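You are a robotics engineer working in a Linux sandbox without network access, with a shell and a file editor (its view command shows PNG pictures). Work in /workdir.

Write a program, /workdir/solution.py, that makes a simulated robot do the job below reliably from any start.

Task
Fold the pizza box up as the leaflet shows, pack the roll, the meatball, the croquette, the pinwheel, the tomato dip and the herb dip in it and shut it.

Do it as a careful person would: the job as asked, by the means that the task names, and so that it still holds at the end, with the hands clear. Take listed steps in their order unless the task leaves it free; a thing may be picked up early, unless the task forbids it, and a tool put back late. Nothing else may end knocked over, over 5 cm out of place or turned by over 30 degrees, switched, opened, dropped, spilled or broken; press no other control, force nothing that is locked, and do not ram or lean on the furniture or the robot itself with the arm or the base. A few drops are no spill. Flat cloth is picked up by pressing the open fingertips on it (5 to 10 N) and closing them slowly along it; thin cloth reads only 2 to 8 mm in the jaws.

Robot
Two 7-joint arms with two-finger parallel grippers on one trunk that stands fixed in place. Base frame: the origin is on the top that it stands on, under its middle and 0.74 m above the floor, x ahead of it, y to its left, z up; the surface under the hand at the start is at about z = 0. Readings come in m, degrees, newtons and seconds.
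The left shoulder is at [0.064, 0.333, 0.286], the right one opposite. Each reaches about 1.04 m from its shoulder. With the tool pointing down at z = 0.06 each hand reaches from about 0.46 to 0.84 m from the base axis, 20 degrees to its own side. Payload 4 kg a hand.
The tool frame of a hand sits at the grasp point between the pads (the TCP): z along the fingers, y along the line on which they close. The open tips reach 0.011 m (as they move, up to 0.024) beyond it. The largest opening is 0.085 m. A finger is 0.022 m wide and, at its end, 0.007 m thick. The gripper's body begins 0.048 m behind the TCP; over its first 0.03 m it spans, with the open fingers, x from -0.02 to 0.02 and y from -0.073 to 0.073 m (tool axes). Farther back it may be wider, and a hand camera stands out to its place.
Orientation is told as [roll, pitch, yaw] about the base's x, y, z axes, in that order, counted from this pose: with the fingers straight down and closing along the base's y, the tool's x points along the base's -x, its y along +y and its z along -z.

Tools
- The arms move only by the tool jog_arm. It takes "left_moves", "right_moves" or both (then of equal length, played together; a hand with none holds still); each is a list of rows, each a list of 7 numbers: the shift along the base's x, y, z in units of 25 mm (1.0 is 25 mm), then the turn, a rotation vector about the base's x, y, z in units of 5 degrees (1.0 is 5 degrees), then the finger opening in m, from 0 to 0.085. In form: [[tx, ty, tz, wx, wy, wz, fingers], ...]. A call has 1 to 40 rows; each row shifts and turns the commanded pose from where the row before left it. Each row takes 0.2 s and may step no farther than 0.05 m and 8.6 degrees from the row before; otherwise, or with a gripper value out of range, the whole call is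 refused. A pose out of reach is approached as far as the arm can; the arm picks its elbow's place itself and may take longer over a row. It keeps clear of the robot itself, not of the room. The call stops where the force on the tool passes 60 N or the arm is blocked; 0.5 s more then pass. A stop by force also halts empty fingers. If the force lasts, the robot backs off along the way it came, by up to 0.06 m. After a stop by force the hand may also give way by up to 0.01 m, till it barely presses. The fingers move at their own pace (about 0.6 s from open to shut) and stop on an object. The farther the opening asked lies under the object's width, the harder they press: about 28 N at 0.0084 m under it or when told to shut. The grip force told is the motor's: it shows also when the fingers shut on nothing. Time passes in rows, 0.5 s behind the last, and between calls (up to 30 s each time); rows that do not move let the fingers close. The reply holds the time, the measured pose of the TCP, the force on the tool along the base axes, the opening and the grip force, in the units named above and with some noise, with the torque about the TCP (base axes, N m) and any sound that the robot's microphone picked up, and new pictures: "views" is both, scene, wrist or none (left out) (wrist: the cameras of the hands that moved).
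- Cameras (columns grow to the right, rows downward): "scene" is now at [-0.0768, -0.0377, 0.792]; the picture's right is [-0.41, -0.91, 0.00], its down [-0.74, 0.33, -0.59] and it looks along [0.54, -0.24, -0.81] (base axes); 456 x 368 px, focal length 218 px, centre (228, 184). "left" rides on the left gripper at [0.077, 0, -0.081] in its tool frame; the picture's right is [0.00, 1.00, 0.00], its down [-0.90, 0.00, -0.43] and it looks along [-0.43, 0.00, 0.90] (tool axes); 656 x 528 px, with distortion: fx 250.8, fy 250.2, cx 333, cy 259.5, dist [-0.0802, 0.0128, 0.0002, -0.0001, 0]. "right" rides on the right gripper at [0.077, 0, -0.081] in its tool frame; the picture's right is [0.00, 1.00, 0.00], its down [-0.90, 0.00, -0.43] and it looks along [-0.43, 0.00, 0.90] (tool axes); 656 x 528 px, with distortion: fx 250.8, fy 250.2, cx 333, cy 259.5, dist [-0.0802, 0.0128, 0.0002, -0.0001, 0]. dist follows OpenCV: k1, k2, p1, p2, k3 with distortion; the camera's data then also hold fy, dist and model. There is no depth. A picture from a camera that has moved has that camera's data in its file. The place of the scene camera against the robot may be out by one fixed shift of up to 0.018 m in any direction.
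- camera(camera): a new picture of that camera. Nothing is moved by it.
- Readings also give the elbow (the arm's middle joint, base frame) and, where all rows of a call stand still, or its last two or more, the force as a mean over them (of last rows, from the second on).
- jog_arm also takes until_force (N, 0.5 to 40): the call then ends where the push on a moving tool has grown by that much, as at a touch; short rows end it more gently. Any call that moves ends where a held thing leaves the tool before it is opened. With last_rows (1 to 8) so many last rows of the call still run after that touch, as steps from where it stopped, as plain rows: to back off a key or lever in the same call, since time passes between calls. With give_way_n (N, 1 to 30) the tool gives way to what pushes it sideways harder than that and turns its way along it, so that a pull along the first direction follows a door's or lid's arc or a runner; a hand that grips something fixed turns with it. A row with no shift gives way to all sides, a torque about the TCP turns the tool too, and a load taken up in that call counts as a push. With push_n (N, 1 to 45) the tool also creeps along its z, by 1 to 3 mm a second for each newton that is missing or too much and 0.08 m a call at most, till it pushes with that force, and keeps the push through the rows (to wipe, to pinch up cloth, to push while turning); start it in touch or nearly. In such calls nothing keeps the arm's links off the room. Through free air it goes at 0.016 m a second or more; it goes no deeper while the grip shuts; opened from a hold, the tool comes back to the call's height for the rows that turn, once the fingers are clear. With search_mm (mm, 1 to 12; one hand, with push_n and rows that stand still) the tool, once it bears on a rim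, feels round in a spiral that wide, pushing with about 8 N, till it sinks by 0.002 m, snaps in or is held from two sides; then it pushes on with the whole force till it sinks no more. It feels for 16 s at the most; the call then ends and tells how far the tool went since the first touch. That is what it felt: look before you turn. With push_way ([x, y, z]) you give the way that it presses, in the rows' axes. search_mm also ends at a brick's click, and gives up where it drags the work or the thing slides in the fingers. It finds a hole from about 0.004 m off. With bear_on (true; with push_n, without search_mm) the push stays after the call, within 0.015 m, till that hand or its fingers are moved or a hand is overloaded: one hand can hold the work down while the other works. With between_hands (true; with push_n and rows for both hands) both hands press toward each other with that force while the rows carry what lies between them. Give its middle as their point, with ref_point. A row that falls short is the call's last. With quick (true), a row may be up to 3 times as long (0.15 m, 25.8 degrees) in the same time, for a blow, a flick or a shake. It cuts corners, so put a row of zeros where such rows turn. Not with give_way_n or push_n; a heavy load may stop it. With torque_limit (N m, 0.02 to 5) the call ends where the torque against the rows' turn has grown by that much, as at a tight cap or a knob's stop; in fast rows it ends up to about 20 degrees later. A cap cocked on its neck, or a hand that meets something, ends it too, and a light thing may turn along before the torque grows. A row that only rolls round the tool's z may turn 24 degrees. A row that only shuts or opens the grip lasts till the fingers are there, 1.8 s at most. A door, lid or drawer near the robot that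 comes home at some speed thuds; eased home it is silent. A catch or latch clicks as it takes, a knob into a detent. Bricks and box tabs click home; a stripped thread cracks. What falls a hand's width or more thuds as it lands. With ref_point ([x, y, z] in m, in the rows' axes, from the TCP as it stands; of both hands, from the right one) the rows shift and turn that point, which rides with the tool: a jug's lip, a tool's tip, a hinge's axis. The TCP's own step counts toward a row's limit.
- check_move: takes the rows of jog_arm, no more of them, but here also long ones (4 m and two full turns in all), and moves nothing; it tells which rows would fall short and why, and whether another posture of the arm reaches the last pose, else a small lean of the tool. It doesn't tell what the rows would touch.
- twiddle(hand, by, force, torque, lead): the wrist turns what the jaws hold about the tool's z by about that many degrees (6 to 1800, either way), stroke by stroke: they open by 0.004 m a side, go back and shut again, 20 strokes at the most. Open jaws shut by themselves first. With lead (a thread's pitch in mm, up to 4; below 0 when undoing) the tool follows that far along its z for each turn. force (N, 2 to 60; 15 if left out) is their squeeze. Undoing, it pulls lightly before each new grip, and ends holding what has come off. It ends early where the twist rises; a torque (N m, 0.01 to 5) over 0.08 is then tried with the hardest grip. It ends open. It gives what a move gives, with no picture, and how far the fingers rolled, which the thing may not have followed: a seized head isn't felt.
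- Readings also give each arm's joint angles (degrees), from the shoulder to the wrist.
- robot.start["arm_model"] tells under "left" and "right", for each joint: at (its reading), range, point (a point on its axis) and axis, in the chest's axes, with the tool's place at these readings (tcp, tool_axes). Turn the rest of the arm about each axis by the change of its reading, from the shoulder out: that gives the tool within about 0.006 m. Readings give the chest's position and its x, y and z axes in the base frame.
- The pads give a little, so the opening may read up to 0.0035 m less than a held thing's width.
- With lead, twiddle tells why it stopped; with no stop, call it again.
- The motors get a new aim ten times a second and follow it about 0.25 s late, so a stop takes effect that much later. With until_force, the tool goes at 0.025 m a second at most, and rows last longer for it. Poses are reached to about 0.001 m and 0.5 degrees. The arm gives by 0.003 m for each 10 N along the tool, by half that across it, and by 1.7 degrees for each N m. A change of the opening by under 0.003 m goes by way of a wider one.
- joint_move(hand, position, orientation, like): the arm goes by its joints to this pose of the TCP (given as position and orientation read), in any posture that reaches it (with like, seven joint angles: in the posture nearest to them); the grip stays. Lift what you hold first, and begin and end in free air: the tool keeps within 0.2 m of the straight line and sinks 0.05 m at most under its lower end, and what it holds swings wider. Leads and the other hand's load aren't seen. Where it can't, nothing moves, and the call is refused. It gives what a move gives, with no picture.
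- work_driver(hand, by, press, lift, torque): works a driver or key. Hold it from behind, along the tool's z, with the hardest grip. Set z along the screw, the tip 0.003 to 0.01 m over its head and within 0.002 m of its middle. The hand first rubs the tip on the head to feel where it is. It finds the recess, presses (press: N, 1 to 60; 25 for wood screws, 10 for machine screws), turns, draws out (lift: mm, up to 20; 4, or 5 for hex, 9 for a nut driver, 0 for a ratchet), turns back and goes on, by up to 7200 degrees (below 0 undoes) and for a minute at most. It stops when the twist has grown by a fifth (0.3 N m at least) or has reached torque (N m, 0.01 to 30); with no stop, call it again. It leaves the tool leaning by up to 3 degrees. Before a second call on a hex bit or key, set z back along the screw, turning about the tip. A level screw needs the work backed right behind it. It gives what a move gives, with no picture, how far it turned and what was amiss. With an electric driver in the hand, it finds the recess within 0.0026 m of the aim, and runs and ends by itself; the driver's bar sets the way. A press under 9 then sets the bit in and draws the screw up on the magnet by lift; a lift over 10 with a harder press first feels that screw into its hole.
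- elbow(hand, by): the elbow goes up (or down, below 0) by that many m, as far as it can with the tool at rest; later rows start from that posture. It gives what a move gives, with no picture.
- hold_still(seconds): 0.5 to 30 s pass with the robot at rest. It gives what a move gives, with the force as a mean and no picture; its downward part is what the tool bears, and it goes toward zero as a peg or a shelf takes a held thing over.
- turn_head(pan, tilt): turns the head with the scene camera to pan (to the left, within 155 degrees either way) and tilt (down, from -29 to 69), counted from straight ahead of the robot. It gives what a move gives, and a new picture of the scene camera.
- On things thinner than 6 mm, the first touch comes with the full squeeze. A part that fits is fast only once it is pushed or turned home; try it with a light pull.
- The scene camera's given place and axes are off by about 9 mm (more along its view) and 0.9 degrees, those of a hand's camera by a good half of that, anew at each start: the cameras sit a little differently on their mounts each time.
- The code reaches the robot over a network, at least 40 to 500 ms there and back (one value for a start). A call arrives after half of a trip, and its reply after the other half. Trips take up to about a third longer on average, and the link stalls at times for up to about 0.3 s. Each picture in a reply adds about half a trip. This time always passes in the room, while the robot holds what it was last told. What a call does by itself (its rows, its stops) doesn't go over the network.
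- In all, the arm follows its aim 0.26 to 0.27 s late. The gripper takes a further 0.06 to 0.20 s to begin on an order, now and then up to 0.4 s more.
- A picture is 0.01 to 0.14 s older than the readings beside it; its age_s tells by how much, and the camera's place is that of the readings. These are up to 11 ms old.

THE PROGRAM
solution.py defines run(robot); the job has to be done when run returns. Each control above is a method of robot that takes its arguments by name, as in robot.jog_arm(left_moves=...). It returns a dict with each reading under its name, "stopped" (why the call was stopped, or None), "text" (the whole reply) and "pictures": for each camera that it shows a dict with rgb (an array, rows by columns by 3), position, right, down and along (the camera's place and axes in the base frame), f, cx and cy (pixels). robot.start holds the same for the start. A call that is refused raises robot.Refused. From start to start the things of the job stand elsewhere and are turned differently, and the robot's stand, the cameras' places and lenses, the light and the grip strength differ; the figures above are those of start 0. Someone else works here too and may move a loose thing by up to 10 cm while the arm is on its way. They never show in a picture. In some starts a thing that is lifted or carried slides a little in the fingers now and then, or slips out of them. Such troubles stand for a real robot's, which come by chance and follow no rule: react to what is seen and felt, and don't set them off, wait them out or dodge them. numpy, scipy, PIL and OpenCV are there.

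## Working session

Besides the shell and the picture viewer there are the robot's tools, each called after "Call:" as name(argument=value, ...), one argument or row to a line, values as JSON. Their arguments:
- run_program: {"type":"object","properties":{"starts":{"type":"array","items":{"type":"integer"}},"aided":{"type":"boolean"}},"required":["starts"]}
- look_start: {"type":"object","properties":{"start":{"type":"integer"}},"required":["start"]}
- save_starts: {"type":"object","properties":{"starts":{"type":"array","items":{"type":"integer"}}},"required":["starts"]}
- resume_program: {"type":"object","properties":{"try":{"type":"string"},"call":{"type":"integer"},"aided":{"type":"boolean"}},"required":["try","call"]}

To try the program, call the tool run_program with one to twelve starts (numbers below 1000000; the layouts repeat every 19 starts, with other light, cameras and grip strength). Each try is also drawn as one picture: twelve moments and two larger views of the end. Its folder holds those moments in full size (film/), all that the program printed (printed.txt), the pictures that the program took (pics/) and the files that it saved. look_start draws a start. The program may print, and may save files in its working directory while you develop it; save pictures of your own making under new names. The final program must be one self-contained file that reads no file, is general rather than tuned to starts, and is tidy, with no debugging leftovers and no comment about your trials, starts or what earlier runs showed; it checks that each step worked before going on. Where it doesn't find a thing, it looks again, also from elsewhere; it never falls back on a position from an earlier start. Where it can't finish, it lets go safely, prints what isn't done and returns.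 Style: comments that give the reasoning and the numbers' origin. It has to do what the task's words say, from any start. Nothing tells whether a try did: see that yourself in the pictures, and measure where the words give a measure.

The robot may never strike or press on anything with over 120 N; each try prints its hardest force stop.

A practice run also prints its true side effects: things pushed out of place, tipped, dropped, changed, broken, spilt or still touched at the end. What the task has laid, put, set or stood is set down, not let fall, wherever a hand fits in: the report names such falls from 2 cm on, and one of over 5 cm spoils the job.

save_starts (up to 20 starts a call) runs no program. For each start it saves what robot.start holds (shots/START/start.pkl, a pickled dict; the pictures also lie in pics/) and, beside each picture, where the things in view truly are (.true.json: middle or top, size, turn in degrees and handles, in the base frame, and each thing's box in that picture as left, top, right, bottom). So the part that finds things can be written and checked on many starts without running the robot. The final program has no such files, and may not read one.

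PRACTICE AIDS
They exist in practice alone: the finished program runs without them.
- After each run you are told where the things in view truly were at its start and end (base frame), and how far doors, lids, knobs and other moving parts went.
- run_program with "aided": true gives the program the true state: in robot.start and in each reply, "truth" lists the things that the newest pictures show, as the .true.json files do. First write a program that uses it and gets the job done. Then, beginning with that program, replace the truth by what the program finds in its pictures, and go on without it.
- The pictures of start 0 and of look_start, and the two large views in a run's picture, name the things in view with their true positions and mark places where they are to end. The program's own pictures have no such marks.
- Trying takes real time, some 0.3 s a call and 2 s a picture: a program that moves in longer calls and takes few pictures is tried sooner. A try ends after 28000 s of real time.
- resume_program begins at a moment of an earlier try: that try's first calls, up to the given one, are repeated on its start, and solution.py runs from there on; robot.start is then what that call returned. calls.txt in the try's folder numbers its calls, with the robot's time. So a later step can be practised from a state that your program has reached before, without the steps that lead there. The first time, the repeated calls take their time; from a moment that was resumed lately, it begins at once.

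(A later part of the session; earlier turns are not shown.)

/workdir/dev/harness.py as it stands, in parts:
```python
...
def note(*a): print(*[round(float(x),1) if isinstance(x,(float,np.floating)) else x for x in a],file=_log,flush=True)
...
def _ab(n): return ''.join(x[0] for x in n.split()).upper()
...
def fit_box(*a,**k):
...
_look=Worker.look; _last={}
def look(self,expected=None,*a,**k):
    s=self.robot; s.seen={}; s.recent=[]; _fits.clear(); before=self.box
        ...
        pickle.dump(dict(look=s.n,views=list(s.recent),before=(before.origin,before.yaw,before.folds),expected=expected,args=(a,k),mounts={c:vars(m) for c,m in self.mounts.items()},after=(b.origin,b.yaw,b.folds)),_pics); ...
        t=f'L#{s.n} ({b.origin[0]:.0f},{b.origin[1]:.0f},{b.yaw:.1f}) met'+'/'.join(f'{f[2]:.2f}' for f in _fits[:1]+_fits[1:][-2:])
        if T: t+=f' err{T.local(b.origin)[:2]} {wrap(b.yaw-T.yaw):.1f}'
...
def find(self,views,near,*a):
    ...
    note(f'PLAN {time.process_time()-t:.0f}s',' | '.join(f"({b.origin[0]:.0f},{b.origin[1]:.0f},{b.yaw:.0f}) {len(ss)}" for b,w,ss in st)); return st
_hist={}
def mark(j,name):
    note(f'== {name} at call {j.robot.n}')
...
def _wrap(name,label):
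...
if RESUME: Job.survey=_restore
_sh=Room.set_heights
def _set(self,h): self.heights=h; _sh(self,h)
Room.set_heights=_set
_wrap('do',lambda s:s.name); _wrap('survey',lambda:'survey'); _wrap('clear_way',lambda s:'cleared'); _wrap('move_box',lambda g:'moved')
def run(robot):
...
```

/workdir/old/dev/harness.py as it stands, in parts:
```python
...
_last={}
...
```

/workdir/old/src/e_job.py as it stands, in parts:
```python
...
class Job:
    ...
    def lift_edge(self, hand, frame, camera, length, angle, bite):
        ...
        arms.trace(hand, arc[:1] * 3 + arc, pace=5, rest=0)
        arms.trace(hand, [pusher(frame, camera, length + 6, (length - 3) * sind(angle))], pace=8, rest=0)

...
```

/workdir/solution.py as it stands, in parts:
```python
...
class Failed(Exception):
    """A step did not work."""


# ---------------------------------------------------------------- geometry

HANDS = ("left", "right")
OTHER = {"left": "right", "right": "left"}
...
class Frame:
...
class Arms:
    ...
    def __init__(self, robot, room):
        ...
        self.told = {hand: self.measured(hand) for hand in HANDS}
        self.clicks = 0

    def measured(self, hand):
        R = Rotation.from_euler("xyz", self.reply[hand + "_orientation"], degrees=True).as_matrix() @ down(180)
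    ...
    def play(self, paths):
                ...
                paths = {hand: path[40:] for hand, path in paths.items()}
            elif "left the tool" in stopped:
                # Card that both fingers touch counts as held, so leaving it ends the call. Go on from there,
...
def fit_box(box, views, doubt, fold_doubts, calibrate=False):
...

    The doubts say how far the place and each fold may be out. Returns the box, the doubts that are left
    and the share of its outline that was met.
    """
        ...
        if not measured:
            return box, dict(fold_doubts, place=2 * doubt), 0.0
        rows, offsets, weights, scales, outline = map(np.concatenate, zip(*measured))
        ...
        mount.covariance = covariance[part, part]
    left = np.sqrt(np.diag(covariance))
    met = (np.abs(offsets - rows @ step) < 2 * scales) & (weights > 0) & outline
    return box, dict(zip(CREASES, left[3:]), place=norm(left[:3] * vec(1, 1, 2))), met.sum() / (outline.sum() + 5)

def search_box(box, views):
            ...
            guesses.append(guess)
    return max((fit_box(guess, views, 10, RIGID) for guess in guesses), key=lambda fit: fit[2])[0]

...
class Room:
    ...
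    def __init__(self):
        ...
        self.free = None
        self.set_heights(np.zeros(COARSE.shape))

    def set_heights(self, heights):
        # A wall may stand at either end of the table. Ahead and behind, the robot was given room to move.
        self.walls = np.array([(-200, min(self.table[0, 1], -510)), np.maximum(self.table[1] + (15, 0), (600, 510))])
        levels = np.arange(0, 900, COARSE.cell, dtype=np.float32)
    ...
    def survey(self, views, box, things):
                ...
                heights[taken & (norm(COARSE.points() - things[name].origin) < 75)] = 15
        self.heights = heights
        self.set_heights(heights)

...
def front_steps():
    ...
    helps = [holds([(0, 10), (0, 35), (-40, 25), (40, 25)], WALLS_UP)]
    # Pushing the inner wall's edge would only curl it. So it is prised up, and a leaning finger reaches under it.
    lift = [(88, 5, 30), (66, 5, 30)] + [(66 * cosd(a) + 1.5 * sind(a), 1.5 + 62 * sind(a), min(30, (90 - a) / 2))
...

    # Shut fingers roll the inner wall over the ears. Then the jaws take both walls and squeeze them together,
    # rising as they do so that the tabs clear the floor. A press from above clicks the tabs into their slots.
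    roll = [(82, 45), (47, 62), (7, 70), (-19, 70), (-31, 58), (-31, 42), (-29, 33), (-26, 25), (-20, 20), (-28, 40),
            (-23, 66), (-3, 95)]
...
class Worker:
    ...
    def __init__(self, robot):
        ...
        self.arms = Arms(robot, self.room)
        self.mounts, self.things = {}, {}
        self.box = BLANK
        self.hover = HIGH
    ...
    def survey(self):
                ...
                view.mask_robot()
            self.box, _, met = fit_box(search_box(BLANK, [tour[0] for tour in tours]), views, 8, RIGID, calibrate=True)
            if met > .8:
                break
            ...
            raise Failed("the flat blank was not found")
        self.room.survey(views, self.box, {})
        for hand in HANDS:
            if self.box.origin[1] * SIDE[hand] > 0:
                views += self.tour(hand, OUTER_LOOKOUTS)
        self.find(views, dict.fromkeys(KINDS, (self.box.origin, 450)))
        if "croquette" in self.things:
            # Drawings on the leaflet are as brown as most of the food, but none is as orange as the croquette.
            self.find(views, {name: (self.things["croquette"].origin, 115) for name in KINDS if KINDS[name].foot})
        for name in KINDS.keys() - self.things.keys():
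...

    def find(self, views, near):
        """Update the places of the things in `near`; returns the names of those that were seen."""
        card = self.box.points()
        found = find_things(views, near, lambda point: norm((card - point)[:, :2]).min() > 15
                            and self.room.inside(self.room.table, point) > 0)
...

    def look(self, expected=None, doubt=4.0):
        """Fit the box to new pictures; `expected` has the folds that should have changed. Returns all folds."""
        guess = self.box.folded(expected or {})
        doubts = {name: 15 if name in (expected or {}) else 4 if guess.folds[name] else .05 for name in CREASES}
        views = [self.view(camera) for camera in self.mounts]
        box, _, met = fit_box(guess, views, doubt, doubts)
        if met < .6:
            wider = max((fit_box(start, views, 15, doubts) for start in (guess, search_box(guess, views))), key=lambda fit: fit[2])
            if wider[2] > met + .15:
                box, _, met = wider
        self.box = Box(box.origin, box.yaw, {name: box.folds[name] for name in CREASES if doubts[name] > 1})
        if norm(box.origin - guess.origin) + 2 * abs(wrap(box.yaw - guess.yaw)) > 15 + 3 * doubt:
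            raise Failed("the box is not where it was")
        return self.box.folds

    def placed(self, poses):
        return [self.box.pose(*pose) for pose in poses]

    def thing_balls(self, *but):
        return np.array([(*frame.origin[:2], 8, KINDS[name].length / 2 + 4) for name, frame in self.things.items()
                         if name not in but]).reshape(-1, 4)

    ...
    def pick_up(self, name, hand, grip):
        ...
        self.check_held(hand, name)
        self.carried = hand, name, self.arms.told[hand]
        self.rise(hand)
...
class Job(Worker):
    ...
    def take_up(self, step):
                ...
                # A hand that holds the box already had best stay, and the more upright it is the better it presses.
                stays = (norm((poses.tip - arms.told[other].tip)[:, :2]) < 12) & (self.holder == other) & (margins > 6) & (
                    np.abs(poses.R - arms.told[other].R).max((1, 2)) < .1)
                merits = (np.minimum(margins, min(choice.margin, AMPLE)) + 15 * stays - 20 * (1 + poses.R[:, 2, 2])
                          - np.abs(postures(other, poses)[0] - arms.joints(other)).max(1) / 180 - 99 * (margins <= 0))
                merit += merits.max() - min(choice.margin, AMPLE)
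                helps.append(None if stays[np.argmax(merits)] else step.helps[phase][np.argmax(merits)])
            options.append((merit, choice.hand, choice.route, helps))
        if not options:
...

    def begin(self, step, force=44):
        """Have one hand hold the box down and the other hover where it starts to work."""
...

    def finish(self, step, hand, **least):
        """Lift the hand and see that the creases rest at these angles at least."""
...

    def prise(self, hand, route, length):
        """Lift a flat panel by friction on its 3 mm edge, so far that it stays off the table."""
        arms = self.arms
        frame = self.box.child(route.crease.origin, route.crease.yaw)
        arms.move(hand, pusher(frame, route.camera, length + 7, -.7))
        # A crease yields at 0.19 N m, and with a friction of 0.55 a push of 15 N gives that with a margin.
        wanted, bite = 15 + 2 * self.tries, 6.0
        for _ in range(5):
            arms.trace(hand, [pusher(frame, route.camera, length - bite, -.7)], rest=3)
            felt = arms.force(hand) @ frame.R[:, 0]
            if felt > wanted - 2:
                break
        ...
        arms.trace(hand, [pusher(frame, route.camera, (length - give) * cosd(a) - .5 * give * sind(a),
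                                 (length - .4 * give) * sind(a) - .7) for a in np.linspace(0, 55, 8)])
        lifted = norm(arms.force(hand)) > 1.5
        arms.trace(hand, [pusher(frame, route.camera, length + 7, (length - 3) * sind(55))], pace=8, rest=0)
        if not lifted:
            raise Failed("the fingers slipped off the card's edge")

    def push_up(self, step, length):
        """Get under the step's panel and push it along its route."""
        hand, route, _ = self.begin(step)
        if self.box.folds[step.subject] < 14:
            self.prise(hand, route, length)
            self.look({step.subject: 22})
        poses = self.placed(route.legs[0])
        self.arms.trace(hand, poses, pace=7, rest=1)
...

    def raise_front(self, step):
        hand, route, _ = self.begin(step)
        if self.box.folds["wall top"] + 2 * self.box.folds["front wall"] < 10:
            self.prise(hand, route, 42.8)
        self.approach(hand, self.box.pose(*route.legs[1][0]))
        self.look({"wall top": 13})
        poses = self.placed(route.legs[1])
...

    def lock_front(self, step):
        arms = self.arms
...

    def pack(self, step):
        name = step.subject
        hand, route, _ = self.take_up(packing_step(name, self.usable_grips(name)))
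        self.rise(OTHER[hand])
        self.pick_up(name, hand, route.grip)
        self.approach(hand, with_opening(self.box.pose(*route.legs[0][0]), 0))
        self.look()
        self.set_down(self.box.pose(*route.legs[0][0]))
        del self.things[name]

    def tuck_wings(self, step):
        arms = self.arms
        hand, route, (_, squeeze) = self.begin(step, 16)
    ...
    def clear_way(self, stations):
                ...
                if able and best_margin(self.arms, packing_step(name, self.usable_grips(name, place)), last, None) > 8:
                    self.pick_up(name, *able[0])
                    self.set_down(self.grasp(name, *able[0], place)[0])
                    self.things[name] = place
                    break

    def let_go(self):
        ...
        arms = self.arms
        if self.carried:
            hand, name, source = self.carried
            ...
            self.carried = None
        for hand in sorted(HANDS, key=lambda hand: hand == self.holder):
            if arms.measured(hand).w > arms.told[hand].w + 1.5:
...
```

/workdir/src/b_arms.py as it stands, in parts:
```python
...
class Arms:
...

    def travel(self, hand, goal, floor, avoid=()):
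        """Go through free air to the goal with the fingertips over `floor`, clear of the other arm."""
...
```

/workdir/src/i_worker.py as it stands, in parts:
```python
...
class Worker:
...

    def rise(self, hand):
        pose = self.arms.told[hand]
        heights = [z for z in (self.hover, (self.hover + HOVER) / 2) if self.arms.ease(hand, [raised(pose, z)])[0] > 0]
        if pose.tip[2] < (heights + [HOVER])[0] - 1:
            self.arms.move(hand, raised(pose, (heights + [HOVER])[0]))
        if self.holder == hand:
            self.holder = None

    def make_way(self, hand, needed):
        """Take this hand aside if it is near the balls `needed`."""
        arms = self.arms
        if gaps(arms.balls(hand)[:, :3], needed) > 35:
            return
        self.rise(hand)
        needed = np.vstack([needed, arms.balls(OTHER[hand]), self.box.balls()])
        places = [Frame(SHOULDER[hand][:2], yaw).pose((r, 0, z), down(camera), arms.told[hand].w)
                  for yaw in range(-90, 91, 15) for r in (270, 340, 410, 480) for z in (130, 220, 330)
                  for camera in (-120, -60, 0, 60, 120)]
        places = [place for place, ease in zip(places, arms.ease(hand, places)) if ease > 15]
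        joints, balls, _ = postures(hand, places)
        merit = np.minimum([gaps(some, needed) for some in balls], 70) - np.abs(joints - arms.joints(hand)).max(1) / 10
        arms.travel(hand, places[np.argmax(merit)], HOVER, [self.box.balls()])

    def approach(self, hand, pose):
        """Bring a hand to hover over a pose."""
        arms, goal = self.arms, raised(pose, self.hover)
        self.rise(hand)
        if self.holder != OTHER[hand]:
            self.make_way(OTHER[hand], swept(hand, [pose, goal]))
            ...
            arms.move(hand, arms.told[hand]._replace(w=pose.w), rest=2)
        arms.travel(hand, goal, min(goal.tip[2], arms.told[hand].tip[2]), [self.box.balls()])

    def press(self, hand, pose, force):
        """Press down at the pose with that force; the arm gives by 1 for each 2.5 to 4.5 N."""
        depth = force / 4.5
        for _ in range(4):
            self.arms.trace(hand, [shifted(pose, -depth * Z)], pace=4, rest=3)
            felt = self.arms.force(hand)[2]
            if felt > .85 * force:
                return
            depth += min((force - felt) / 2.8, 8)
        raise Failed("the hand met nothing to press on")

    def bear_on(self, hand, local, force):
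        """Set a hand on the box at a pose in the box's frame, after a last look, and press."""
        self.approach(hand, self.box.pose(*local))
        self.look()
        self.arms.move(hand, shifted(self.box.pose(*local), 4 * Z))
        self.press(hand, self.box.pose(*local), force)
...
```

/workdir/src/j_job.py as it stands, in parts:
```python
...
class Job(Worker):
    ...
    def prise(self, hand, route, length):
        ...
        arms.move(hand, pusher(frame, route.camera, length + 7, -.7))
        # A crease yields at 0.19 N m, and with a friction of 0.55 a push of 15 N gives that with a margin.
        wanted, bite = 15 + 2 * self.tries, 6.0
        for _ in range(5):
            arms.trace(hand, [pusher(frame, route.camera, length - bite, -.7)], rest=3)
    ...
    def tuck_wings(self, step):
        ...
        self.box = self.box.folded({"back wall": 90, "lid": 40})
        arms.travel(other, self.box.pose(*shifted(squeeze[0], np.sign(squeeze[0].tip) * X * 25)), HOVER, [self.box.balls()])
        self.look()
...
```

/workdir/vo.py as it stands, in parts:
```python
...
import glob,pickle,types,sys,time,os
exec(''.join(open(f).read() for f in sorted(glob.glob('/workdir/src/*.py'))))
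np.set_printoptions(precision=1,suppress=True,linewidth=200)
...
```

View /tmp/a.png

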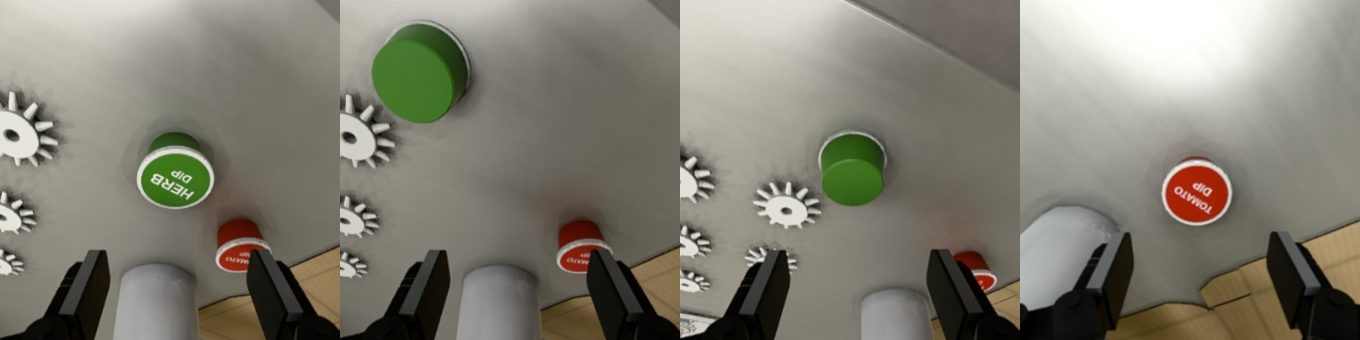

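```bash
cd /workdir && cat > ed.py <<'P'
def sub(f,a,b,n=1):
    p='/workdir/'+(f if '/' in f else [x for x in __import__('glob').glob('src/'+f+'_*.py')][0]); s=open(p).read()
    assert s.count(a)==n,(f,s.count(a),a[:60]); open(p,'w').write(s.replace(a,b))
def between(f,a,b,new):
    p='/workdir/'+(f if '/' in f else [x for x in __import__('glob').glob('src/'+f+'_*.py')][0]); s=open(p).read()
    assert s.count(a)==1,(f,s.count(a),a[:60]); i=s.index(a); j=s.index(b,i+1) if b else len(s); open(p,'w').write(s[:i]+new+s[j:])
P
python3 - <<'P'
from ed import *
between('i','    def press(self','    def bear_on','''    def press(self, hand, pose, force):
        """Press straight down at the pose with that force.

        The arm gives by 1 for each 2 to 4.5 N, and as it does it shoves sideways, where it is softer still.
        """
        aim = shifted(pose, -force / 4.5 * Z)
        for _ in range(8):
            self.arms.trace(hand, [aim], pace=4, rest=3)
            excess = self.arms.force(hand) - force * Z
            if norm(excess) < 1.5 + .07 * force:
                break
            aim = shifted(aim, np.clip(excess / vec(2, 2, 2.8), -8, 8))
        if excess[2] < -.4 * force:
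            raise Failed("the hand met nothing to press on")

''')
between('i','    def rise(self','    def approach','''    def rise(self, hand):
        arms = self.arms
        pose = arms.told[hand]._replace(tip=arms.measured(hand).tip)
        if self.holder == hand:
            # The push is taken off along the way it came, so that the card isn't dragged.
            self.holder = None
            arms.trace(hand, [pose], pace=4, rest=0)
        pose = arms.told[hand]
        heights = [z for z in (self.hover, (self.hover + HOVER) / 2) if arms.ease(hand, [raised(pose, z)])[0] > 0]
        if pose.tip[2] < (heights + [HOVER])[0] - 1:
            arms.move(hand, raised(pose, (heights + [HOVER])[0]))

    def make_way(self, hand, needed):
        """Take this hand aside if it is near the balls `needed`."""
        arms = self.arms
        if gaps(arms.balls(hand)[:, :3], needed) > 35:
            return
        self.rise(hand)
        needed = np.vstack([needed, arms.balls(OTHER[hand]), self.box.balls()])
        places = [Frame(SHOULDER[hand][:2], yaw).pose((r, 0, z), down(camera), arms.told[hand].w)
                  for yaw in range(-90, 91, 15) for r in (270, 340, 410, 480) for z in (130, 220, 330)
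                  for camera in (-120, -60, 0, 60, 120)]
        places = [place for place, ease in zip(places, arms.ease(hand, places)) if ease > 15]
        joints, balls, _ = postures(hand, places)
        merit = np.minimum([gaps(some, needed) for some in balls], 70) - np.abs(joints - arms.joints(hand)).max(1) / 10
        arms.travel(hand, [places[k] for k in np.argsort(-merit)[:40]], HOVER, [self.box.balls()])

''')
sub('i','arms.travel(hand, goal, min','arms.travel(hand, [goal], min')
sub('j','arms.travel(other, self.box.pose(*shifted(squeeze[0], np.sign(squeeze[0].tip) * X * 25)), HOVER, [self.box.balls()])',
 'beside = shifted(squeeze[0], np.sign(squeeze[0].tip) * X * 25)\n        arms.travel(other, self.placed([beside]), HOVER, [self.box.balls()])')
between('b','    def travel(self',None,'''    def travel(self, hand, goals, floor, avoid=()):
        """Go to one of the goals, best the first, with the fingertips over `floor` and clear of the other arm."""
        start = self.told[hand]
        if norm(goals[0].tip - start.tip) + norm(turn_between(start.R, goals[0].R)) < 1:
            return
        avoid = np.vstack([self.balls(OTHER[hand]), *avoid])
        wanted = min(12, self.ease(hand, [start, goals[0]._replace(w=start.w)], avoid).min() - 3)
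        random = np.random.default_rng(0)
        best_margin, best = -np.inf, None
        for attempt in range(900):
            # First the direct way, then ever wider detours from both of its ends.
            goal, spread = goals[attempt // 20 % len(goals)]._replace(w=start.w), min(15 + 3 * attempt, 150)
            detours = [shifted(pose, random.normal(0, spread, 3) * vec(1, 1, 0) * random.uniform()
                               + Z * random.uniform(0, 2 * spread)) for pose in (start, goal)] if attempt else []
            if detours and self.ease(hand, detours, avoid).min() < wanted:
                continue
            way = self.way(hand, [start] + detours + [goal])
            margin = min(self.ease(hand, way, avoid, -90).min(), way.tip[:, 2].min() - floor + 20)
            if margin > best_margin:
                best_margin, best = margin, detours + [goal]
            if margin >= wanted:
                break
        if best_margin < min(wanted, 0):
            raise Failed("no free way for the %s arm" % hand)
        for pose in best:
            self.swing(hand, pose)


''')
P
./lg 053_8 250 275 all | cut -c1-150
```

```text
.#250 630s approach l[-123.6 -19. 108.5] w0.0 F[0.2 0.3 0.6] 
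.#251 632s approach l[-131.4 -29.8 75.1] JM[78 24 0 122 4 34 -102]
L#254 (255,70,21.0) met0.96 err[-0. -0.1] 0.0
.#255 638s straighten l[-122.1 -29. 21.8] w0.0 F[-0.1 -0.1 0.5] 
.#256 640s rise l[-122.8 -30.3 76.1] w0.0 F[0.5 -0.2 -1.] 
L#259 (256,70,21.0) met0.96 err[0.1 -0.3] 0.4 LS=86(86)
== straighten the left side at call 259
.#260 644s rise r[38.1 -21.1 74.8] w0.0 F[0.1 0.2 0.9] 
FAILED #260 straighten the right side : no free way for the left arm
L#263 (255,70,20.9) met0.98 err[0.1 -0.3] -0.1 RW=-5
PLAN 21s (255,70,21) 4 | (235,210,-165) 5 | (235,30,171) 8
FAILED #263 straighten the right side : no free way for the left arm
L#266 (255,70,20.9) met0.97 err[0.1 -0.3] -0.1
PLAN 20s (255,70,21) 4 | (235,210,-165) 5 | (255,-10,165) 8
FAILED #266 straighten the right side : no free way for the left arm
L#269 (255,70,20.9) met0.98 err[0.1 -0.3] -0.1
PLAN 20s (255,70,21) 4 | (235,210,-165) 5 | (255,-10,165) 8
FAILED #269 straighten the right side : no free way for the left arm
EXC Failed('no free way for the left arm') ['work:1912', 'g:2005', 'do:1922', 'straighten:1744', 'begin:1672', 'bear_on:1501', 'approach:1483', 'make_
END 644s cpu 155 mem 357
```

View /workdir/runs/053_start8/film.png

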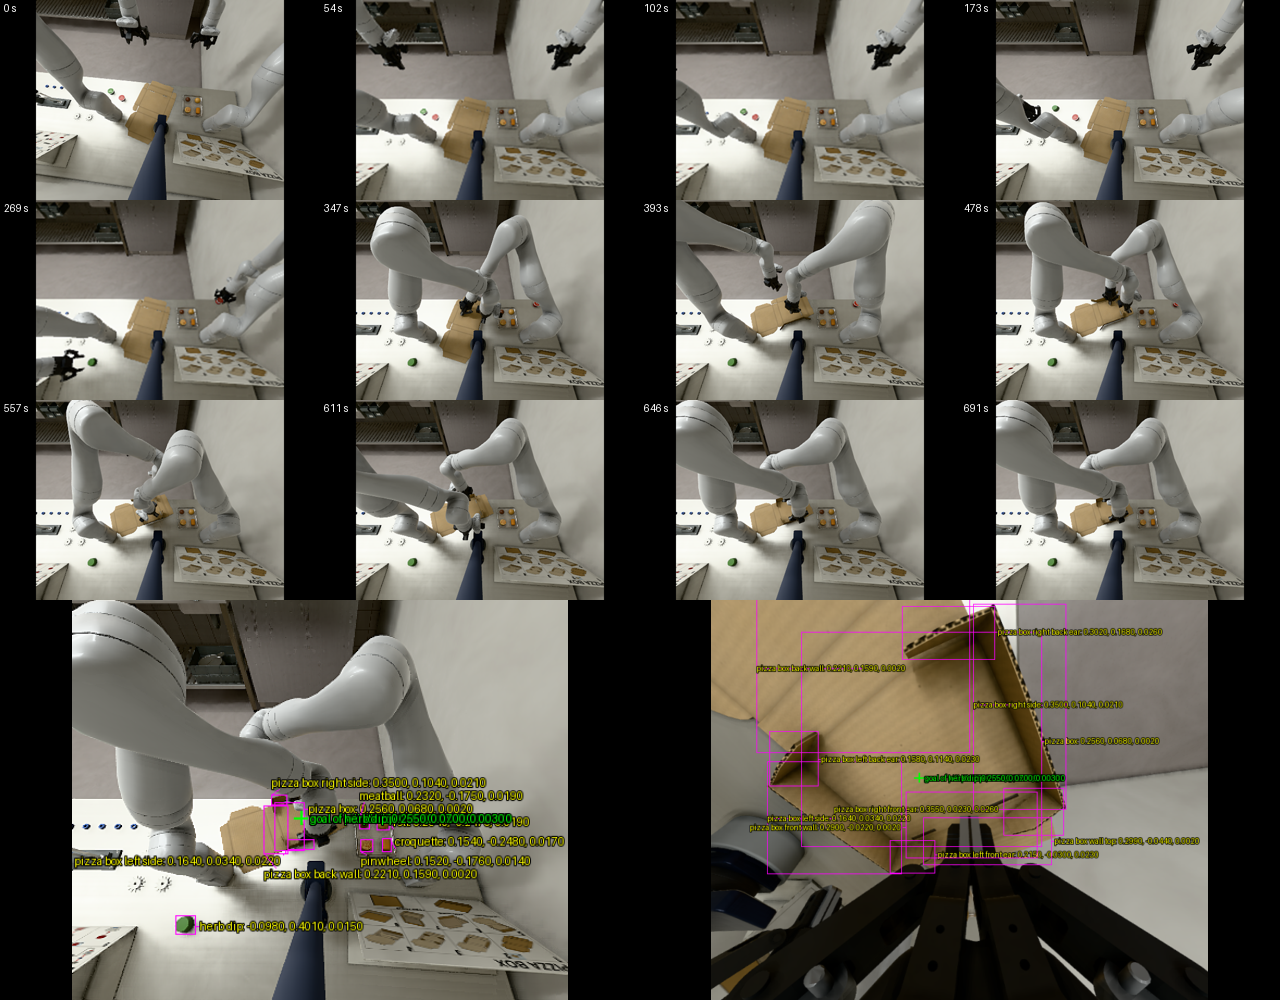

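```bash
cd /workdir && python3 - <<'P'
from ed import *
sub('a','''    """A step did not work."""
''','''    """A step did not work."""


class Blocked(Failed):
    """There is no free way for an arm."""
''')
sub('b','raise Failed("no free way for the %s arm" % hand)','raise Blocked("no free way for the %s arm" % hand)')
sub('b','''        self.clicks = 0
''','''        self.clicks = 0
        self.load = None  # While a thing is carried: the hand, the thing's name and the pose where it was taken.
''')
sub('b','elif "left the tool" in stopped:','elif "left the tool" in stopped and not self.load:')
sub('i','''        self.mounts, self.things = {}, {}
''','''        self.mounts, self.things, self.packed = {}, {}, []
''')
sub('i','''        self.holder = None
        self.carried = None
''','''        self.holder = None  # The hand that has to stay where it is.
''')
sub('i','''            self.box, _, met = fit_box(search_box(BLANK, [tour[0] for tour in tours]), views, 8, RIGID, calibrate=True)
''','''            box, met = fit_box(search_box(BLANK, [tour[0] for tour in tours]), views, 8, RIGID, calibrate=True)
''')
sub('i','''        self.room.survey(views, self.box, {})
''','''        self.box = Box(box.origin, box.yaw)
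        self.room.survey(views, self.box, {})
''')
sub('i','self.find(views, dict.fromkeys(KINDS, (self.box.origin, 450)))','self.find(views, dict.fromkeys(KINDS, (self.box.origin, 450)), 15)')
sub('i','for name in KINDS if KINDS[name].foot})','for name in KINDS if KINDS[name].foot}, 15)')
sub('i','def find(self, views, near):','def find(self, views, near, off_card=0):')
sub('i','norm((card - point)[:, :2]).min() > 15','norm((card - point)[:, :2]).min() >= off_card')
between('i','    def look(self','    def placed','''    def look(self, expected=None, doubt=4.0):
        """Fit the box to new pictures; `expected` has the folds that should have changed. Returns all folds."""
        guess = self.box.folded(expected or {})
        doubts = {name: 15 if name in (expected or {}) else 4 if guess.folds[name] else .05 for name in CREASES}
        views = [self.view(camera) for camera in self.mounts]
        box, met = fit_box(guess, views, doubt, doubts)
        # A right fit meets over 0.9 of the outline. Else the card may not have folded, or the box has moved.
        halfway = guess.folded({name: (guess.folds[name] + self.box.folds[name]) / 2 for name in CREASES})
        starts = [guess] + [halfway, self.box] * bool(expected) if met < .93 else []
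        for start in starts + ([search_box(guess, views)] if met < .7 else []):
            other, other_met = fit_box(start, views, doubt + 5, doubts)
            if other_met > met + .02:
                box, met = other, other_met
        self.box = Box(box.origin, box.yaw, {name: box.folds[name] for name in CREASES if doubts[name] > 1})
        if norm(box.origin - guess.origin) + 2 * abs(wrap(box.yaw - guess.yaw)) > 15 + 3 * doubt:
            raise Failed("the box is not where it was")
        return self.box.folds

''')
sub('i','''                         if name not in but]).reshape(-1, 4)''','''                         if name not in (*but, *self.packed)]).reshape(-1, 4)''')
between('i','    def make_way(self','        self.rise(hand)\n        needed','''    def make_way(self, hand, needed):
        """Take this hand aside if it is near the balls `needed`."""
        if gaps(self.arms.balls(hand)[:, :3], needed) < 35:
            try:
                self.retreat(hand, needed, 70)
            except Blocked:
                self.retreat(OTHER[hand], needed, 200)
                self.retreat(hand, needed, 70)

    def retreat(self, hand, needed, distance):
        """Take a hand about that far from the balls `needed`, from the other arm and from the box."""
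        arms = self.arms
''')
sub('i','''        merit = np.minimum([gaps(some, needed) for some in balls], 70) - np.abs(joints - arms.joints(hand)).max(1) / 10
''','''        merit = np.minimum([gaps(some, needed) for some in balls], distance)
        merit -= np.abs(joints - arms.joints(hand)).max(1) / 10
''')
sub('i','''        arms.travel(hand, [goal], min(goal.tip[2], arms.told[hand].tip[2]), [self.box.balls()])
''','''        floor = min(goal.tip[2], arms.told[hand].tip[2])
        try:
            arms.travel(hand, [goal], floor, [self.box.balls()])
        except Blocked:
            self.retreat(OTHER[hand], swept(hand, [pose, goal]), 200)
            arms.travel(hand, [goal], floor, [self.box.balls()])
''')
between('i','        self.carried = hand, name',None,'''        self.arms.load = hand, name, self.arms.told[hand]

    def carry(self, goal):
        """Take the load to over the goal. It stays as low as it can, where a slip does little harm."""
        arms, (hand, name, _) = self.arms, self.arms.load
        goal = with_opening(goal, 0)
        way = arms.way(hand, [raised(pose, HOVER) for pose in (arms.told[hand], arms.told[hand], goal)])
        tops = np.vstack([self.box.points(), COARSE.points()[self.room.heights > 0]
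                          + Z * self.room.heights[self.room.heights > 0, None]]
                         + [ball[:3] + turn(Z, np.arange(0, 360, 45)) @ vec(20, 0, 30) for ball in self.thing_balls(name)])
        avoid = np.vstack([arms.balls(OTHER[hand]), self.box.balls()])
        gone = np.r_[0, np.cumsum(norm(np.diff(way.tip, axis=0)))]
        options = []
        for bend in itertools.product(range(-150, 151, 50), repeat=2):
            tips = way.tip * vec(1, 1, 0) + sind(180 * gone / max(gone[-1], 1))[:, None] * vec(*bend, 0)
            # The thing hangs 12.5 under the fingertips and passes 13 over whatever lies within 55 of them.
            needed = np.array([tops[norm((tops - tip)[:, :2]) < 55, 2].max(initial=0) for tip in tips]) + 25.5
            tips[:, 2] = (needed - norm(tips[:, None] - tips)).max(1)
            margin = arms.ease(hand, way._replace(tip=tips), avoid).min()
            options.append((min(margin, 8) * 50 - tips[:, 2].mean() - norm(vec(*bend)) / 10, margin, tips))
        _, margin, tips = max(options, key=lambda option: option[0])
        if margin > 0:
            arms.trace(hand, [Pose(tip, R, 0) for tip, R in zip(tips, way.R)], pace=16, rest=0)
        else:
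            self.approach(hand, goal)
        self.check_held(hand, name)

    def set_down(self, pose):
        """Lower the load at the pose until it stands, and let go."""
        arms, (hand, name, _) = self.arms, self.arms.load
        pose = with_opening(pose, 0)
        arms.move(hand, raised(pose, arms.told[hand].tip[2]))
        if self.lower(hand, shifted(pose, 9 * Z), 6, 5) and arms.told[hand].tip[2] > pose.tip[2] + 18:
            raise Failed("something is in the way of the " + name)
        self.lower(hand, shifted(pose, -7 * Z), 2.5, 1.2)
        self.check_held(hand, name)
        arms.load = None
        self.things[name] = Frame((*pose.tip[:2], KINDS[name].foot), azimuth(pose.R[:, 0]))
        arms.grip(hand, arms.measured(hand).w + 11)
        self.rise(hand)


''')
sub('f','        self.heights = heights\n        self.set_heights','        self.set_heights')
sub('f','    def set_heights(self, heights):\n','    def set_heights(self, heights):\n        self.heights = heights\n')
# fit_box returns (box, met)
sub('d','''Returns the box, the doubts that are left
    and the share of its outline that was met.''','''Returns the box and the share of its
    outline that was met.''')
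sub('d','return box, dict(fold_doubts, place=2 * doubt), 0.0','return box, 0.0')
sub('d','    left = np.sqrt(np.diag(covariance))\n','')
sub('d','return box, dict(zip(CREASES, left[3:]), place=norm(left[:3] * vec(1, 1, 2))), met.sum()','return box, met.sum()')
sub('d','key=lambda fit: fit[2])[0]','key=lambda fit: fit[1])[0]')
sub('dev/harness.py',"f'{f[2]:.2f}' for f in _fits[:1]+_fits[1:][-2:]","f'{f[1]*100:.0f}' for f in _fits")
between('dev/harness.py','_sh=Room','_wrap(\'do\'','')

# job
sub('j','''                helps.append(None if stays[np.argmax(merits)] else step.helps[phase][np.argmax(merits)])
''','''                helps.append(step.helps[phase][np.argmax(merits)])
''')
between('j','                stays = (norm','                merits = ','''                stays = self.bears_at(other, poses) & (margins > 6)
''')
between('j','    def begin(self','    def finish','''    def bears_at(self, hand, poses):
        here = self.arms.measured(hand)
        return ((self.holder == hand) & (norm(poses.tip - here.tip) < 12)
                & (np.abs(poses.R - self.arms.told[hand].R).max((-1, -2)) < .1))

    def begin(self, step, force=42):
        """Have one hand hold the box down and the other hover where it starts to work."""
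        hand, route, helps = self.take_up(step)
        other, spot = OTHER[hand], helps[0][0]
        if not self.bears_at(other, self.box.pose(*spot)):
            self.rise(hand)
            self.bear_on(other, spot, force)
        self.approach(hand, self.box.pose(*route.legs[0][0]))
        if self.holder != other:
            # The holding hand had to let this one pass.
            self.holder = hand
            self.bear_on(other, spot, force)
        self.look()
        return hand, route, helps

''')
between('j','    def prise(self','        for _ in range(5):','''    def prise(self, hand, route, length):
        """Lift a flat panel by friction on its 3 mm edge, so far that it stays off the table."""
        arms = self.arms
        frame = self.box.child(route.crease.origin, route.crease.yaw)
        arms.move(hand, pusher(frame, route.camera, length + 7, -.7))
        # A crease yields at about 0.2 N m, and with a friction of 0.55 these pushes give that with a margin.
        # A harder one would buckle the long front strip at its inner creases.
        wanted, angle = (15 + self.tries, 55) if length < 50 else (8 + self.tries, 32)
        bite = .4 * wanted
''')
sub('j','if felt > wanted - 2:','if felt > .87 * wanted:')
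sub('j','for a in np.linspace(0, 55, 8)])','for a in np.linspace(0, angle, 8)])')
sub('j','(length - 3) * sind(55))]','(length - 3) * sind(angle))]')
sub('j','''        if self.box.folds[step.subject] < 14:
            self.prise(hand, route, length)
            self.look({step.subject: 22})
''','''        if length * sind(self.box.folds[step.subject]) < 8:
            self.look({step.subject: self.prise(hand, route, length)})
''')
sub('j','''            raise Failed("the fingers slipped off the card's edge")
''','''            raise Failed("the fingers slipped off the card's edge")
        return .4 * angle
''')
sub('j','so far that it stays off the table."""','so far that it stays off the table; returns its angle."""')
between('j','    def raise_front(self','    def lock_front','''    def raise_front(self, step):
        hand, poses = self.push_up(step, 84.8)
        self.arms.trace(hand, poses[-2:2:-1], pace=9, rest=0)
        self.finish(step, hand, **{"front wall": 25})

''')
between('g','    # Pushing the inner wall\'s edge would','    # Shut fingers roll','''    raising = Step("raise the front wall", "raise_front", prising("front wall", 84.8, 80, [0]), helps,
                   {"front wall": 38, "wall top": 1, "inner wall": 1}, 100, "front wall")

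''')
between('g','    roll = [(82','    pinch = ','''    roll = [(88, 40), (45, 50), (7, 50), (-13, 51), (-31, 50), (-31, 42), (-29, 33), (-26, 25), (-20, 20), (-28, 40),
            (-23, 66), (-3, 95)]
''')
between('j','    def pack(self','    def tuck_wings','''    def pack(self, step):
        name = step.subject
        hand, route, _ = self.take_up(packing_step(name, self.usable_grips(name)))
        self.rise(OTHER[hand])
        self.make_way(OTHER[hand], swept(hand, self.placed(route.legs[0])))
        self.pick_up(name, hand, route.grip)
        self.carry(self.box.pose(*route.legs[0][0]))
        self.look()
        self.set_down(self.box.pose(*route.legs[0][0]))
        self.packed.append(name)

''')
sub('j','''                    self.pick_up(name, *able[0])
                    self.set_down(self.grasp(name, *able[0], place)[0])
                    self.things[name] = place
''','''                    hand, grip = able[0]
                    goal = self.grasp(name, hand, grip, place)[0]
                    self.make_way(OTHER[hand], swept(hand, [goal]))
                    self.pick_up(name, hand, grip)
                    self.carry(goal)
                    self.set_down(goal)
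''')
between('j','        if self.carried:','        for hand in sorted','''        if arms.load:
            hand, name, source = arms.load
            if arms.measured(hand).w > KINDS[name].width - 12:
                self.carry(source)
                self.set_down(source)
            else:
                self.things[name] = Frame((*arms.told[hand].tip[:2], KINDS[name].foot))
                arms.load = None
''')
# harness: detail
sub('dev/harness.py',"_hist={}\n","""_trace=Arms.trace
def trace(self,hand,poses,*a,**k):
    if sys._getframe(1).f_code.co_name not in DETAIL: return _trace(self,hand,poses,*a,**k)
    for p in poses:
        _trace(self,hand,[p],*a,**k); s=self.robot; s.seen={}
        for c in HANDS: s.camera(camera=c)
        F={k[10:].replace('lid ',''):v['now'] for k,v in s.seen.items() if k.startswith('pizza box') and 'now' in v}
        note('  ',*[f'{_ab(n)}={v:.0f}' for n,v in F.items() if abs(v-_last.get('t'+n,0))>1.5]); _last.update({'t'+n:v for n,v in F.items() if abs(v-_last.get('t'+n,0))>1.5})
Arms.trace=trace
_hist={}
""")
P
cat > mk.sh <<'E'
#!/bin/bash
# mk.sh [stop=TEXT] [detail=f,g] [RUN CALL]
cd /workdir; python3 - "$@" <<'P'
import sys,pickle,glob,zlib
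o=dict(x.split('=',1) for x in sys.argv[1:] if '=' in x); a=[x for x in sys.argv[1:] if '=' not in x]; r=None
if a:
    h=pickle.load(open('runs/'+a[0].replace('_','_start')+'/hist.pkl','rb')); r=zlib.compress(pickle.dumps((h[int(a[1])],h['room'])))
open('solution.py','w').write(''.join(open(f).read() for f in sorted(glob.glob('src/[a-j]*.py')))+f'RESUME={r!r}\nSTOP={o.get("stop")!r}\nDETAIL={o.get("detail","").split(",")!r}\n'+open('dev/harness.py').read())
P
python3 -m py_compile solution.py
E
./mk.sh stop=lock detail=prise,push_up,lock_front 053_14 233
```

```text
(no output)
```

Call:
resume_program(
  try="053_start14",
  call=233,
  aided=true,
)

```text
start 14: the program ran to its end; ended at 799 s after 249 calls; force stops 0; side effects: pizza box is still touched; picture: runs/054_start14/film.png
truly, at the start (base frame, m): pizza box middle [0.275, 0.352, 0.002], turned -95.0 degrees; roll middle [0.127, 0.751, 0.019], turned 108.0 degrees; pizza box inside top [0.277, 0.352, 0.003], turned -95.0 degrees; meatball middle [0.06, 0.723, 0.019], turned 108.0 degrees; croquette middle [0.157, 0.677, 0.017], turned 108.0 degrees; pinwheel middle [0.091, 0.649, 0.014], turned 108.0 degrees; tomato dip middle [0.079, 0.134, 0.015], turned -36.0 degrees; herb dip middle [0.253, 0.109, 0.015], turned -15.0 degrees; pin wheel middle [0.28, -0.01, 0.006], turned 145.0 degrees; pizza box left back ear middle [0.381, 0.46, 0.002], turned to 0.0 degrees (shut 90.0, open 0.0); pin wheel middle [0.28, -0.1, 0.006], turned 134.0 degrees; pizza box left lid wing middle [0.475, 0.442, 0.002], turned to 0.0 degrees (shut 90.0, open 0.0); pin wheel middle [0.19, -0.01, 0.006], turned 123.0 degrees; pizza box left side middle [0.286, 0.469, 0.002], turned to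 0.0 degrees (shut 90.0, open 0.0); pizza box leaflet middle [0.415, 0.743, 0.133], turned -71.0 degrees; pizza box back wall middle [0.372, 0.344, 0.002], turned to -0.0 degrees (shut 90.0, open 0.0)
truly, at the end (base frame, m): pizza box middle [0.406, 0.265, 0.001], turned 35.0 degrees; roll middle [0.127, 0.751, 0.019], turned 108.0 degrees; pizza box inside top [0.405, 0.267, 0.003], turned 35.0 degrees; meatball middle [0.06, 0.723, 0.019], turned 108.0 degrees; croquette middle [0.157, 0.677, 0.017], turned 108.0 degrees; pinwheel middle [0.091, 0.649, 0.014], turned 108.0 degrees; tomato dip middle [0.04, 0.519, 0.015], turned 94.0 degrees; herb dip middle [0.309, -0.188, 0.015], turned -25.0 degrees; pizza box right back ear middle [0.423, 0.372, 0.022], turned to 78.9 degrees (shut 90.0, open 0.0); pizza box right side middle [0.486, 0.321, 0.022], turned to 86.7 degrees (shut 90.0, open 0.0); pizza box back wall middle [0.351, 0.345, 0.001], turned to 0.3 degrees (shut 90.0, open 0.0); pizza box right front ear middle [0.511, 0.243, 0.023], turned to 78.4 degrees (shut 90.0, open 0.0); pizza box inner wall middle [0.488, 0.148, 0.004], turned to -0.3 degrees (shut 90.0, open 0.0); pizza box wall top middle [0.475, 0.167, 0.003], turned to -0.7 degrees (shut 90.0, open 0.0); pizza box left back ear middle [0.3, 0.286, 0.023], turned to 79.3 degrees (shut 90.0, open 0.0); pizza box front wall middle [0.461, 0.186, 0.002], turned to 2.6 degrees (shut 90.0, open 0.0)
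truly, parts that move: pizza box left back ear turns from 90 (shut) to 0 (open) degrees: 0 at the start, -69.2 to 79.6 on the way, 79.3 at the end; pizza box left lid wing turns from 90 (shut) to 0 (open) degrees: 0 at the start, 0 to 0.2 on the way, 0.2 at the end; pizza box left side turns from 90 (shut) to 0 (open) degrees: 0 at the start, 0 to 158 on the way, 86 at the end; pizza box back wall turns from 90 (shut) to 0 (open) degrees: -0 at the start, -0.2 to 0.3 on the way, 0.3 at the end; pizza box lid turns from 90 (shut) to 0 (open) degrees: 0 at the start, -0.1 to 0.1 on the way, -0.1 at the end; pizza box front wall turns from 90 (shut) to 0 (open) degrees: -0 at the start, -0 to 17.9 on the way, 2.6 at the end; pizza box right lid wing turns from 90 (shut) to 0 (open) degrees: 0 at the start, 0 to 0 on the way, 0 at the end; pizza box right back ear turns from 90 (shut) to 0 (open) degrees: 0 at the start, -71.3 to 79.2 on the way, 78.9 at the end
Trying again: the fingers slipped off the card's edge
Trying again: the fingers slipped off the card's edge
Trying again: the fingers slipped off the card's edge
```

```bash
cd /workdir && ./lg 054_14 233 300 all | cut -c1-110 | head -60
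```

```text
-#234 528s rise r[-40.2 20.9 4.8] w0.3 F[0.8 -0.3 2.9] 
.#235 530s rise r[-38.2 20.3 100.5] w0.3 F[0.1 0. 0.1] 
.#236 532s rise l[121. 28.7 100.2] w0.1 F[1.1 0.1 0.6] 
.#237 534s retreat r[-255.7 25.6 130.4] JM[75 32 0 93 0 55 -60]
.#238 536s approach l[39.8 24.6 100.] JM[-2 29 0 108 -8 54 -28]
L#241 (405,263,35.8) met97 err[0.3 0.2] -0.2 LS=87(86) LFE=81(80) LBE=79(79) RS=86(87) RFE=80(79) RBE=80(79)
.#242 539s bear_on l[39.3 24.8 10.] w0.1 F[-0.3 -0.6 -0.1] 
.#243 541s press l[39.6 25.1 4.4] w0.1 F[-3.6 3.7 20.2] 
.#244 543s press l[39.7 25.1 4.] w0.1 F[-5.2 3.2 40.] 
.#245 544s press l[39.7 25.1 4.] w0.1 F[-0.6 -0. 38.2] 
.#246 547s approach r[0.1 -181.1 100.6] JM[44 53 1 56 -3 70 -97]
L#249 (406,263,35.8) met96 err[-0.1 -0.6] 0.2
.#250 551s prise r[-1.9 -180.6 0.1] w0.3 F[-0.4 -0.1 0.1] 
-#251 553s prise r[-1.4 -173.4 -0.] w0.3 F[-1.6 -4. 2.4] 
 RBE=79 RS=87 RFE=79 LFE=80
-#254 554s prise r[-1.3 -173.3 -0.] w0.3 F[-3. -7. 2.9] 
 
-#257 556s prise r[-1.3 -173.3 -0.] w0.3 F[-3.5 -6.1 1.7] 
 
-#260 558s prise r[-1.4 -173.3 4.1] w0.3 F[-1.7 -6.2 -0.6] 
 FW=2
-#263 560s prise r[-1.4 -172.7 10.1] w0.3 F[-0.4 -5.6 0.1] 
 IW=2 WT=3 FW=5
-#266 562s prise r[-1.2 -170.9 19.] w0.3 F[0.3 -6.1 -0.2] 
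 IW=4 WT=5 FW=8
-#269 564s prise r[-0.8 -169.2 24.5] w0.3 F[-1.1 -6.5 -0.3] 
 IW=6 WT=7 FW=10
-#272 566s prise r[0. -166.7 30.5] w0.3 F[-1. -6. 0.5] 
 WT=9 FW=12
.#275 568s prise r[1.2 -157.8 37.9] w0.3 F[0.4 0.2 -0.6] 
 IW=-0 WT=-0 FW=-0
.#278 570s prise r[0.1 -155.2 43.3] w0.3 F[-0.1 -0.4 -0.1] 
 
.#281 572s prise r[1.2 -182. 43.7] w0.3 F[0.3 -0.5 0.8] 
 LBE=79
FAILED #283 raise the front wall : the fingers slipped off the card's edge
.#284 575s rise r[-0.8 -179.8 100.9] w0.3 F[0.5 -0.6 0.2] 
-#285 577s rise l[40.1 26.1 4.8] w0.1 F[-1.3 0.3 5.9] 
.#286 579s rise l[41.3 25.8 100.8] w0.1 F[-0.8 -0.3 0.] 
L#289 (406,263,35.8) met97 err[0.3 -0.2] 0.0
PLAN 27s (406,263,36) 2 | (266,443,-174) 3 | (386,203,24) 2 | (426,123,60) 9
L#292 (406,263,35.8) met97 err[0.3 -0.2] 0.0
.#293 611s bear_on l[38.9 25.8 9.] w0.1 F[0.1 0.7 -0.4] 
.#294 613s press l[39.1 25.8 4.2] w0.1 F[-4. 5.4 19.5] 
.#295 615s press l[39.2 25.7 3.8] w0.1 F[-4.5 4.2 37.9] 
.#296 616s press l[39.1 25.8 3.7] w0.1 F[-2.2 -1.9 40.4] 
.#297 617s approach r[-0.5 -181.1 100.5] JM[44 53 0 56 -2 70 -97]
L#300 (406,263,35.8) met96 err[0.2 -0.3] 0.0
```

```bash
cd /workdir && python3 - <<'P'
from ed import *
between('g','    raising = Step("raise the front wall"','    # Shut fingers roll','''    # Pushing the inner wall's edge only curls it. So it is prised up, and a leaning finger reaches under it.
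    lift = [(88, 5, 30), (66, 5, 30)] + [(66 * cosd(a) + 1.5 * sind(a), 1.5 + 62 * sind(a), min(30, (90 - a) / 2))
                                         for a in range(10, 91, 10)]
    routes = [Route([pusher(frame, camera, 92, 0), pusher(frame, camera, 60, 30)],
                    [hook(frame, across, *point, 50) for point in lift], crease=frame.child((42, 0)), camera=camera)
              for camera in (0, 180) for across in (90, 270)]
    raising = Step("raise the front wall", "raise_front", routes, helps,
                   {"front wall": 35, "wall top": 10, "inner wall": 12}, 100)

''')
between('j','    def raise_front(self','    def lock_front','''    def raise_front(self, step):
        hand, route, _ = self.begin(step)
        if 2 * self.box.folds["front wall"] + self.box.folds["wall top"] + self.box.folds["inner wall"] < 10:
            self.prise(hand, route, 42.8)
        self.approach(hand, self.box.pose(*route.legs[1][0]))
        self.look({"wall top": 9, "inner wall": 11})
        poses = self.placed(route.legs[1])
        self.arms.move(hand, poses[0])
        self.arms.trace(hand, poses + poses[:3:-1], pace=8)
        self.finish(step, hand, **{"front wall": 22})

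''')
sub('j','''        if length * sind(self.box.folds[step.subject]) < 8:
            self.look({step.subject: self.prise(hand, route, length)})
''','''        if self.box.folds[step.subject] < 14:
            self.prise(hand, route, length)
            self.look({step.subject: 22})
''')
sub('j','''        return .4 * angle
''','')
sub('j','so far that it stays off the table; returns its angle."""','so far that it stays off the table."""')
between('j','        # A crease yields at about','        for _ in range(5):','''        # A crease yields at 0.19 N m, and with a friction of 0.55 a push of 15 N gives that with a margin.
        wanted, bite = 15 + self.tries, 6.0
''')
sub('j','if felt > .87 * wanted:','if felt > wanted - 2:')
sub('j','for a in np.linspace(0, angle, 8)])','for a in np.linspace(0, 55, 8)])')
sub('j','(length - 3) * sind(angle))]','(length - 3) * sind(55))]')
P
./mk.sh stop=lock detail=lock_front 053_14 268
```

```text
(no output)
```

Call:
resume_program(
  try="053_start14",
  call=268,
  aided=true,
)

```text
start 14: the program ran to its end; ended at 1179 s after 589 calls; force stops 0; side effects: pizza box is still touched; picture: runs/055_start14/film.png
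truly, at the start (base frame, m): pizza box middle [0.275, 0.352, 0.002], turned -95.0 degrees; roll middle [0.127, 0.751, 0.019], turned 108.0 degrees; pizza box inside top [0.277, 0.352, 0.003], turned -95.0 degrees; meatball middle [0.06, 0.723, 0.019], turned 108.0 degrees; croquette middle [0.157, 0.677, 0.017], turned 108.0 degrees; pinwheel middle [0.091, 0.649, 0.014], turned 108.0 degrees; tomato dip middle [0.079, 0.134, 0.015], turned -36.0 degrees; herb dip middle [0.253, 0.109, 0.015], turned -15.0 degrees; pin wheel middle [0.28, -0.01, 0.006], turned 145.0 degrees; pizza box left back ear middle [0.381, 0.46, 0.002], turned to 0.0 degrees (shut 90.0, open 0.0); pin wheel middle [0.28, -0.1, 0.006], turned 134.0 degrees; pizza box left lid wing middle [0.475, 0.442, 0.002], turned to 0.0 degrees (shut 90.0, open 0.0); pin wheel middle [0.19, -0.01, 0.006], turned 123.0 degrees; pizza box left side middle [0.286, 0.469, 0.002], turned to 0.0 degrees (shut 90.0, open 0.0); pizza box leaflet middle [0.415, 0.743, 0.133], turned -71.0 degrees; pizza box back wall middle [0.372, 0.344, 0.002], turned to -0.0 degrees (shut 90.0, open 0.0)
truly, at the end (base frame, m): pizza box middle [0.409, 0.262, 0.001], turned 34.0 degrees; roll middle [0.127, 0.751, 0.019], turned 108.0 degrees; pizza box inside top [0.409, 0.263, 0.003], turned 34.0 degrees; meatball middle [0.06, 0.723, 0.019], turned 108.0 degrees; croquette middle [0.157, 0.677, 0.017], turned 108.0 degrees; pinwheel middle [0.091, 0.649, 0.014], turned 108.0 degrees; tomato dip middle [0.04, 0.519, 0.015], turned 94.0 degrees; herb dip middle [0.309, -0.188, 0.015], turned -25.0 degrees; pizza box right back ear middle [0.428, 0.369, 0.022], turned to 78.6 degrees (shut 90.0, open 0.0); pizza box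 right side middle [0.49, 0.317, 0.022], turned to 86.8 degrees (shut 90.0, open 0.0); pizza box inner wall middle [0.453, 0.198, 0.047], turned to 75.1 degrees (shut 90.0, open 0.0); pizza box back wall middle [0.355, 0.342, 0.002], turned to 0.5 degrees (shut 90.0, open 0.0); pizza box wall top middle [0.464, 0.182, 0.039], turned to 33.2 degrees (shut 90.0, open 0.0); pizza box front wall middle [0.458, 0.19, 0.019], turned to 59.1 degrees (shut 90.0, open 0.0); pizza box right front ear middle [0.512, 0.241, 0.023], turned to 85.6 degrees (shut 90.0, open 0.0); pizza box left back ear middle [0.303, 0.283, 0.023], turned to 78.9 degrees (shut 90.0, open 0.0)
truly, parts that move: pizza box left back ear turns from 90 (shut) to 0 (open) degrees: 0 at the start, 0 to 79.4 on the way, 78.9 at the end; pizza box left lid wing turns from 90 (shut) to 0 (open) degrees: 0 at the start, 0 to 0 on the way, 0 at the end; pizza box left side turns from 90 (shut) to 0 (open) degrees: 0 at the start, 0 to 89.9 on the way, 87.2 at the end; pizza box back wall turns from 90 (shut) to 0 (open) degrees: -0 at the start, -0 to 0.9 on the way, 0.5 at the end; pizza box right side turns from 90 (shut) to 0 (open) degrees: 86.9 at the start, 70.1 to 89.9 on the way, 86.8 at the end; pizza box right back ear turns from 90 (shut) to 0 (open) degrees: 79.1 at the start, 78.6 to 79.1 on the way, 78.6 at the end; pizza box left front ear turns from 90 (shut) to 0 (open) degrees: 80.3 at the start, 79.8 to 126.3 on the way, 82.2 at the end; pizza box front wall turns from 90 (shut) to 0 (open) degrees: 0 at the start, -0.3 to 102.9 on the way, 59.1 at the end
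Trying again: the inner wall did not come up against the front wall
Trying again: the front wall rests at only 57 degrees
Trying again: the front wall rests at only 58 degrees
```

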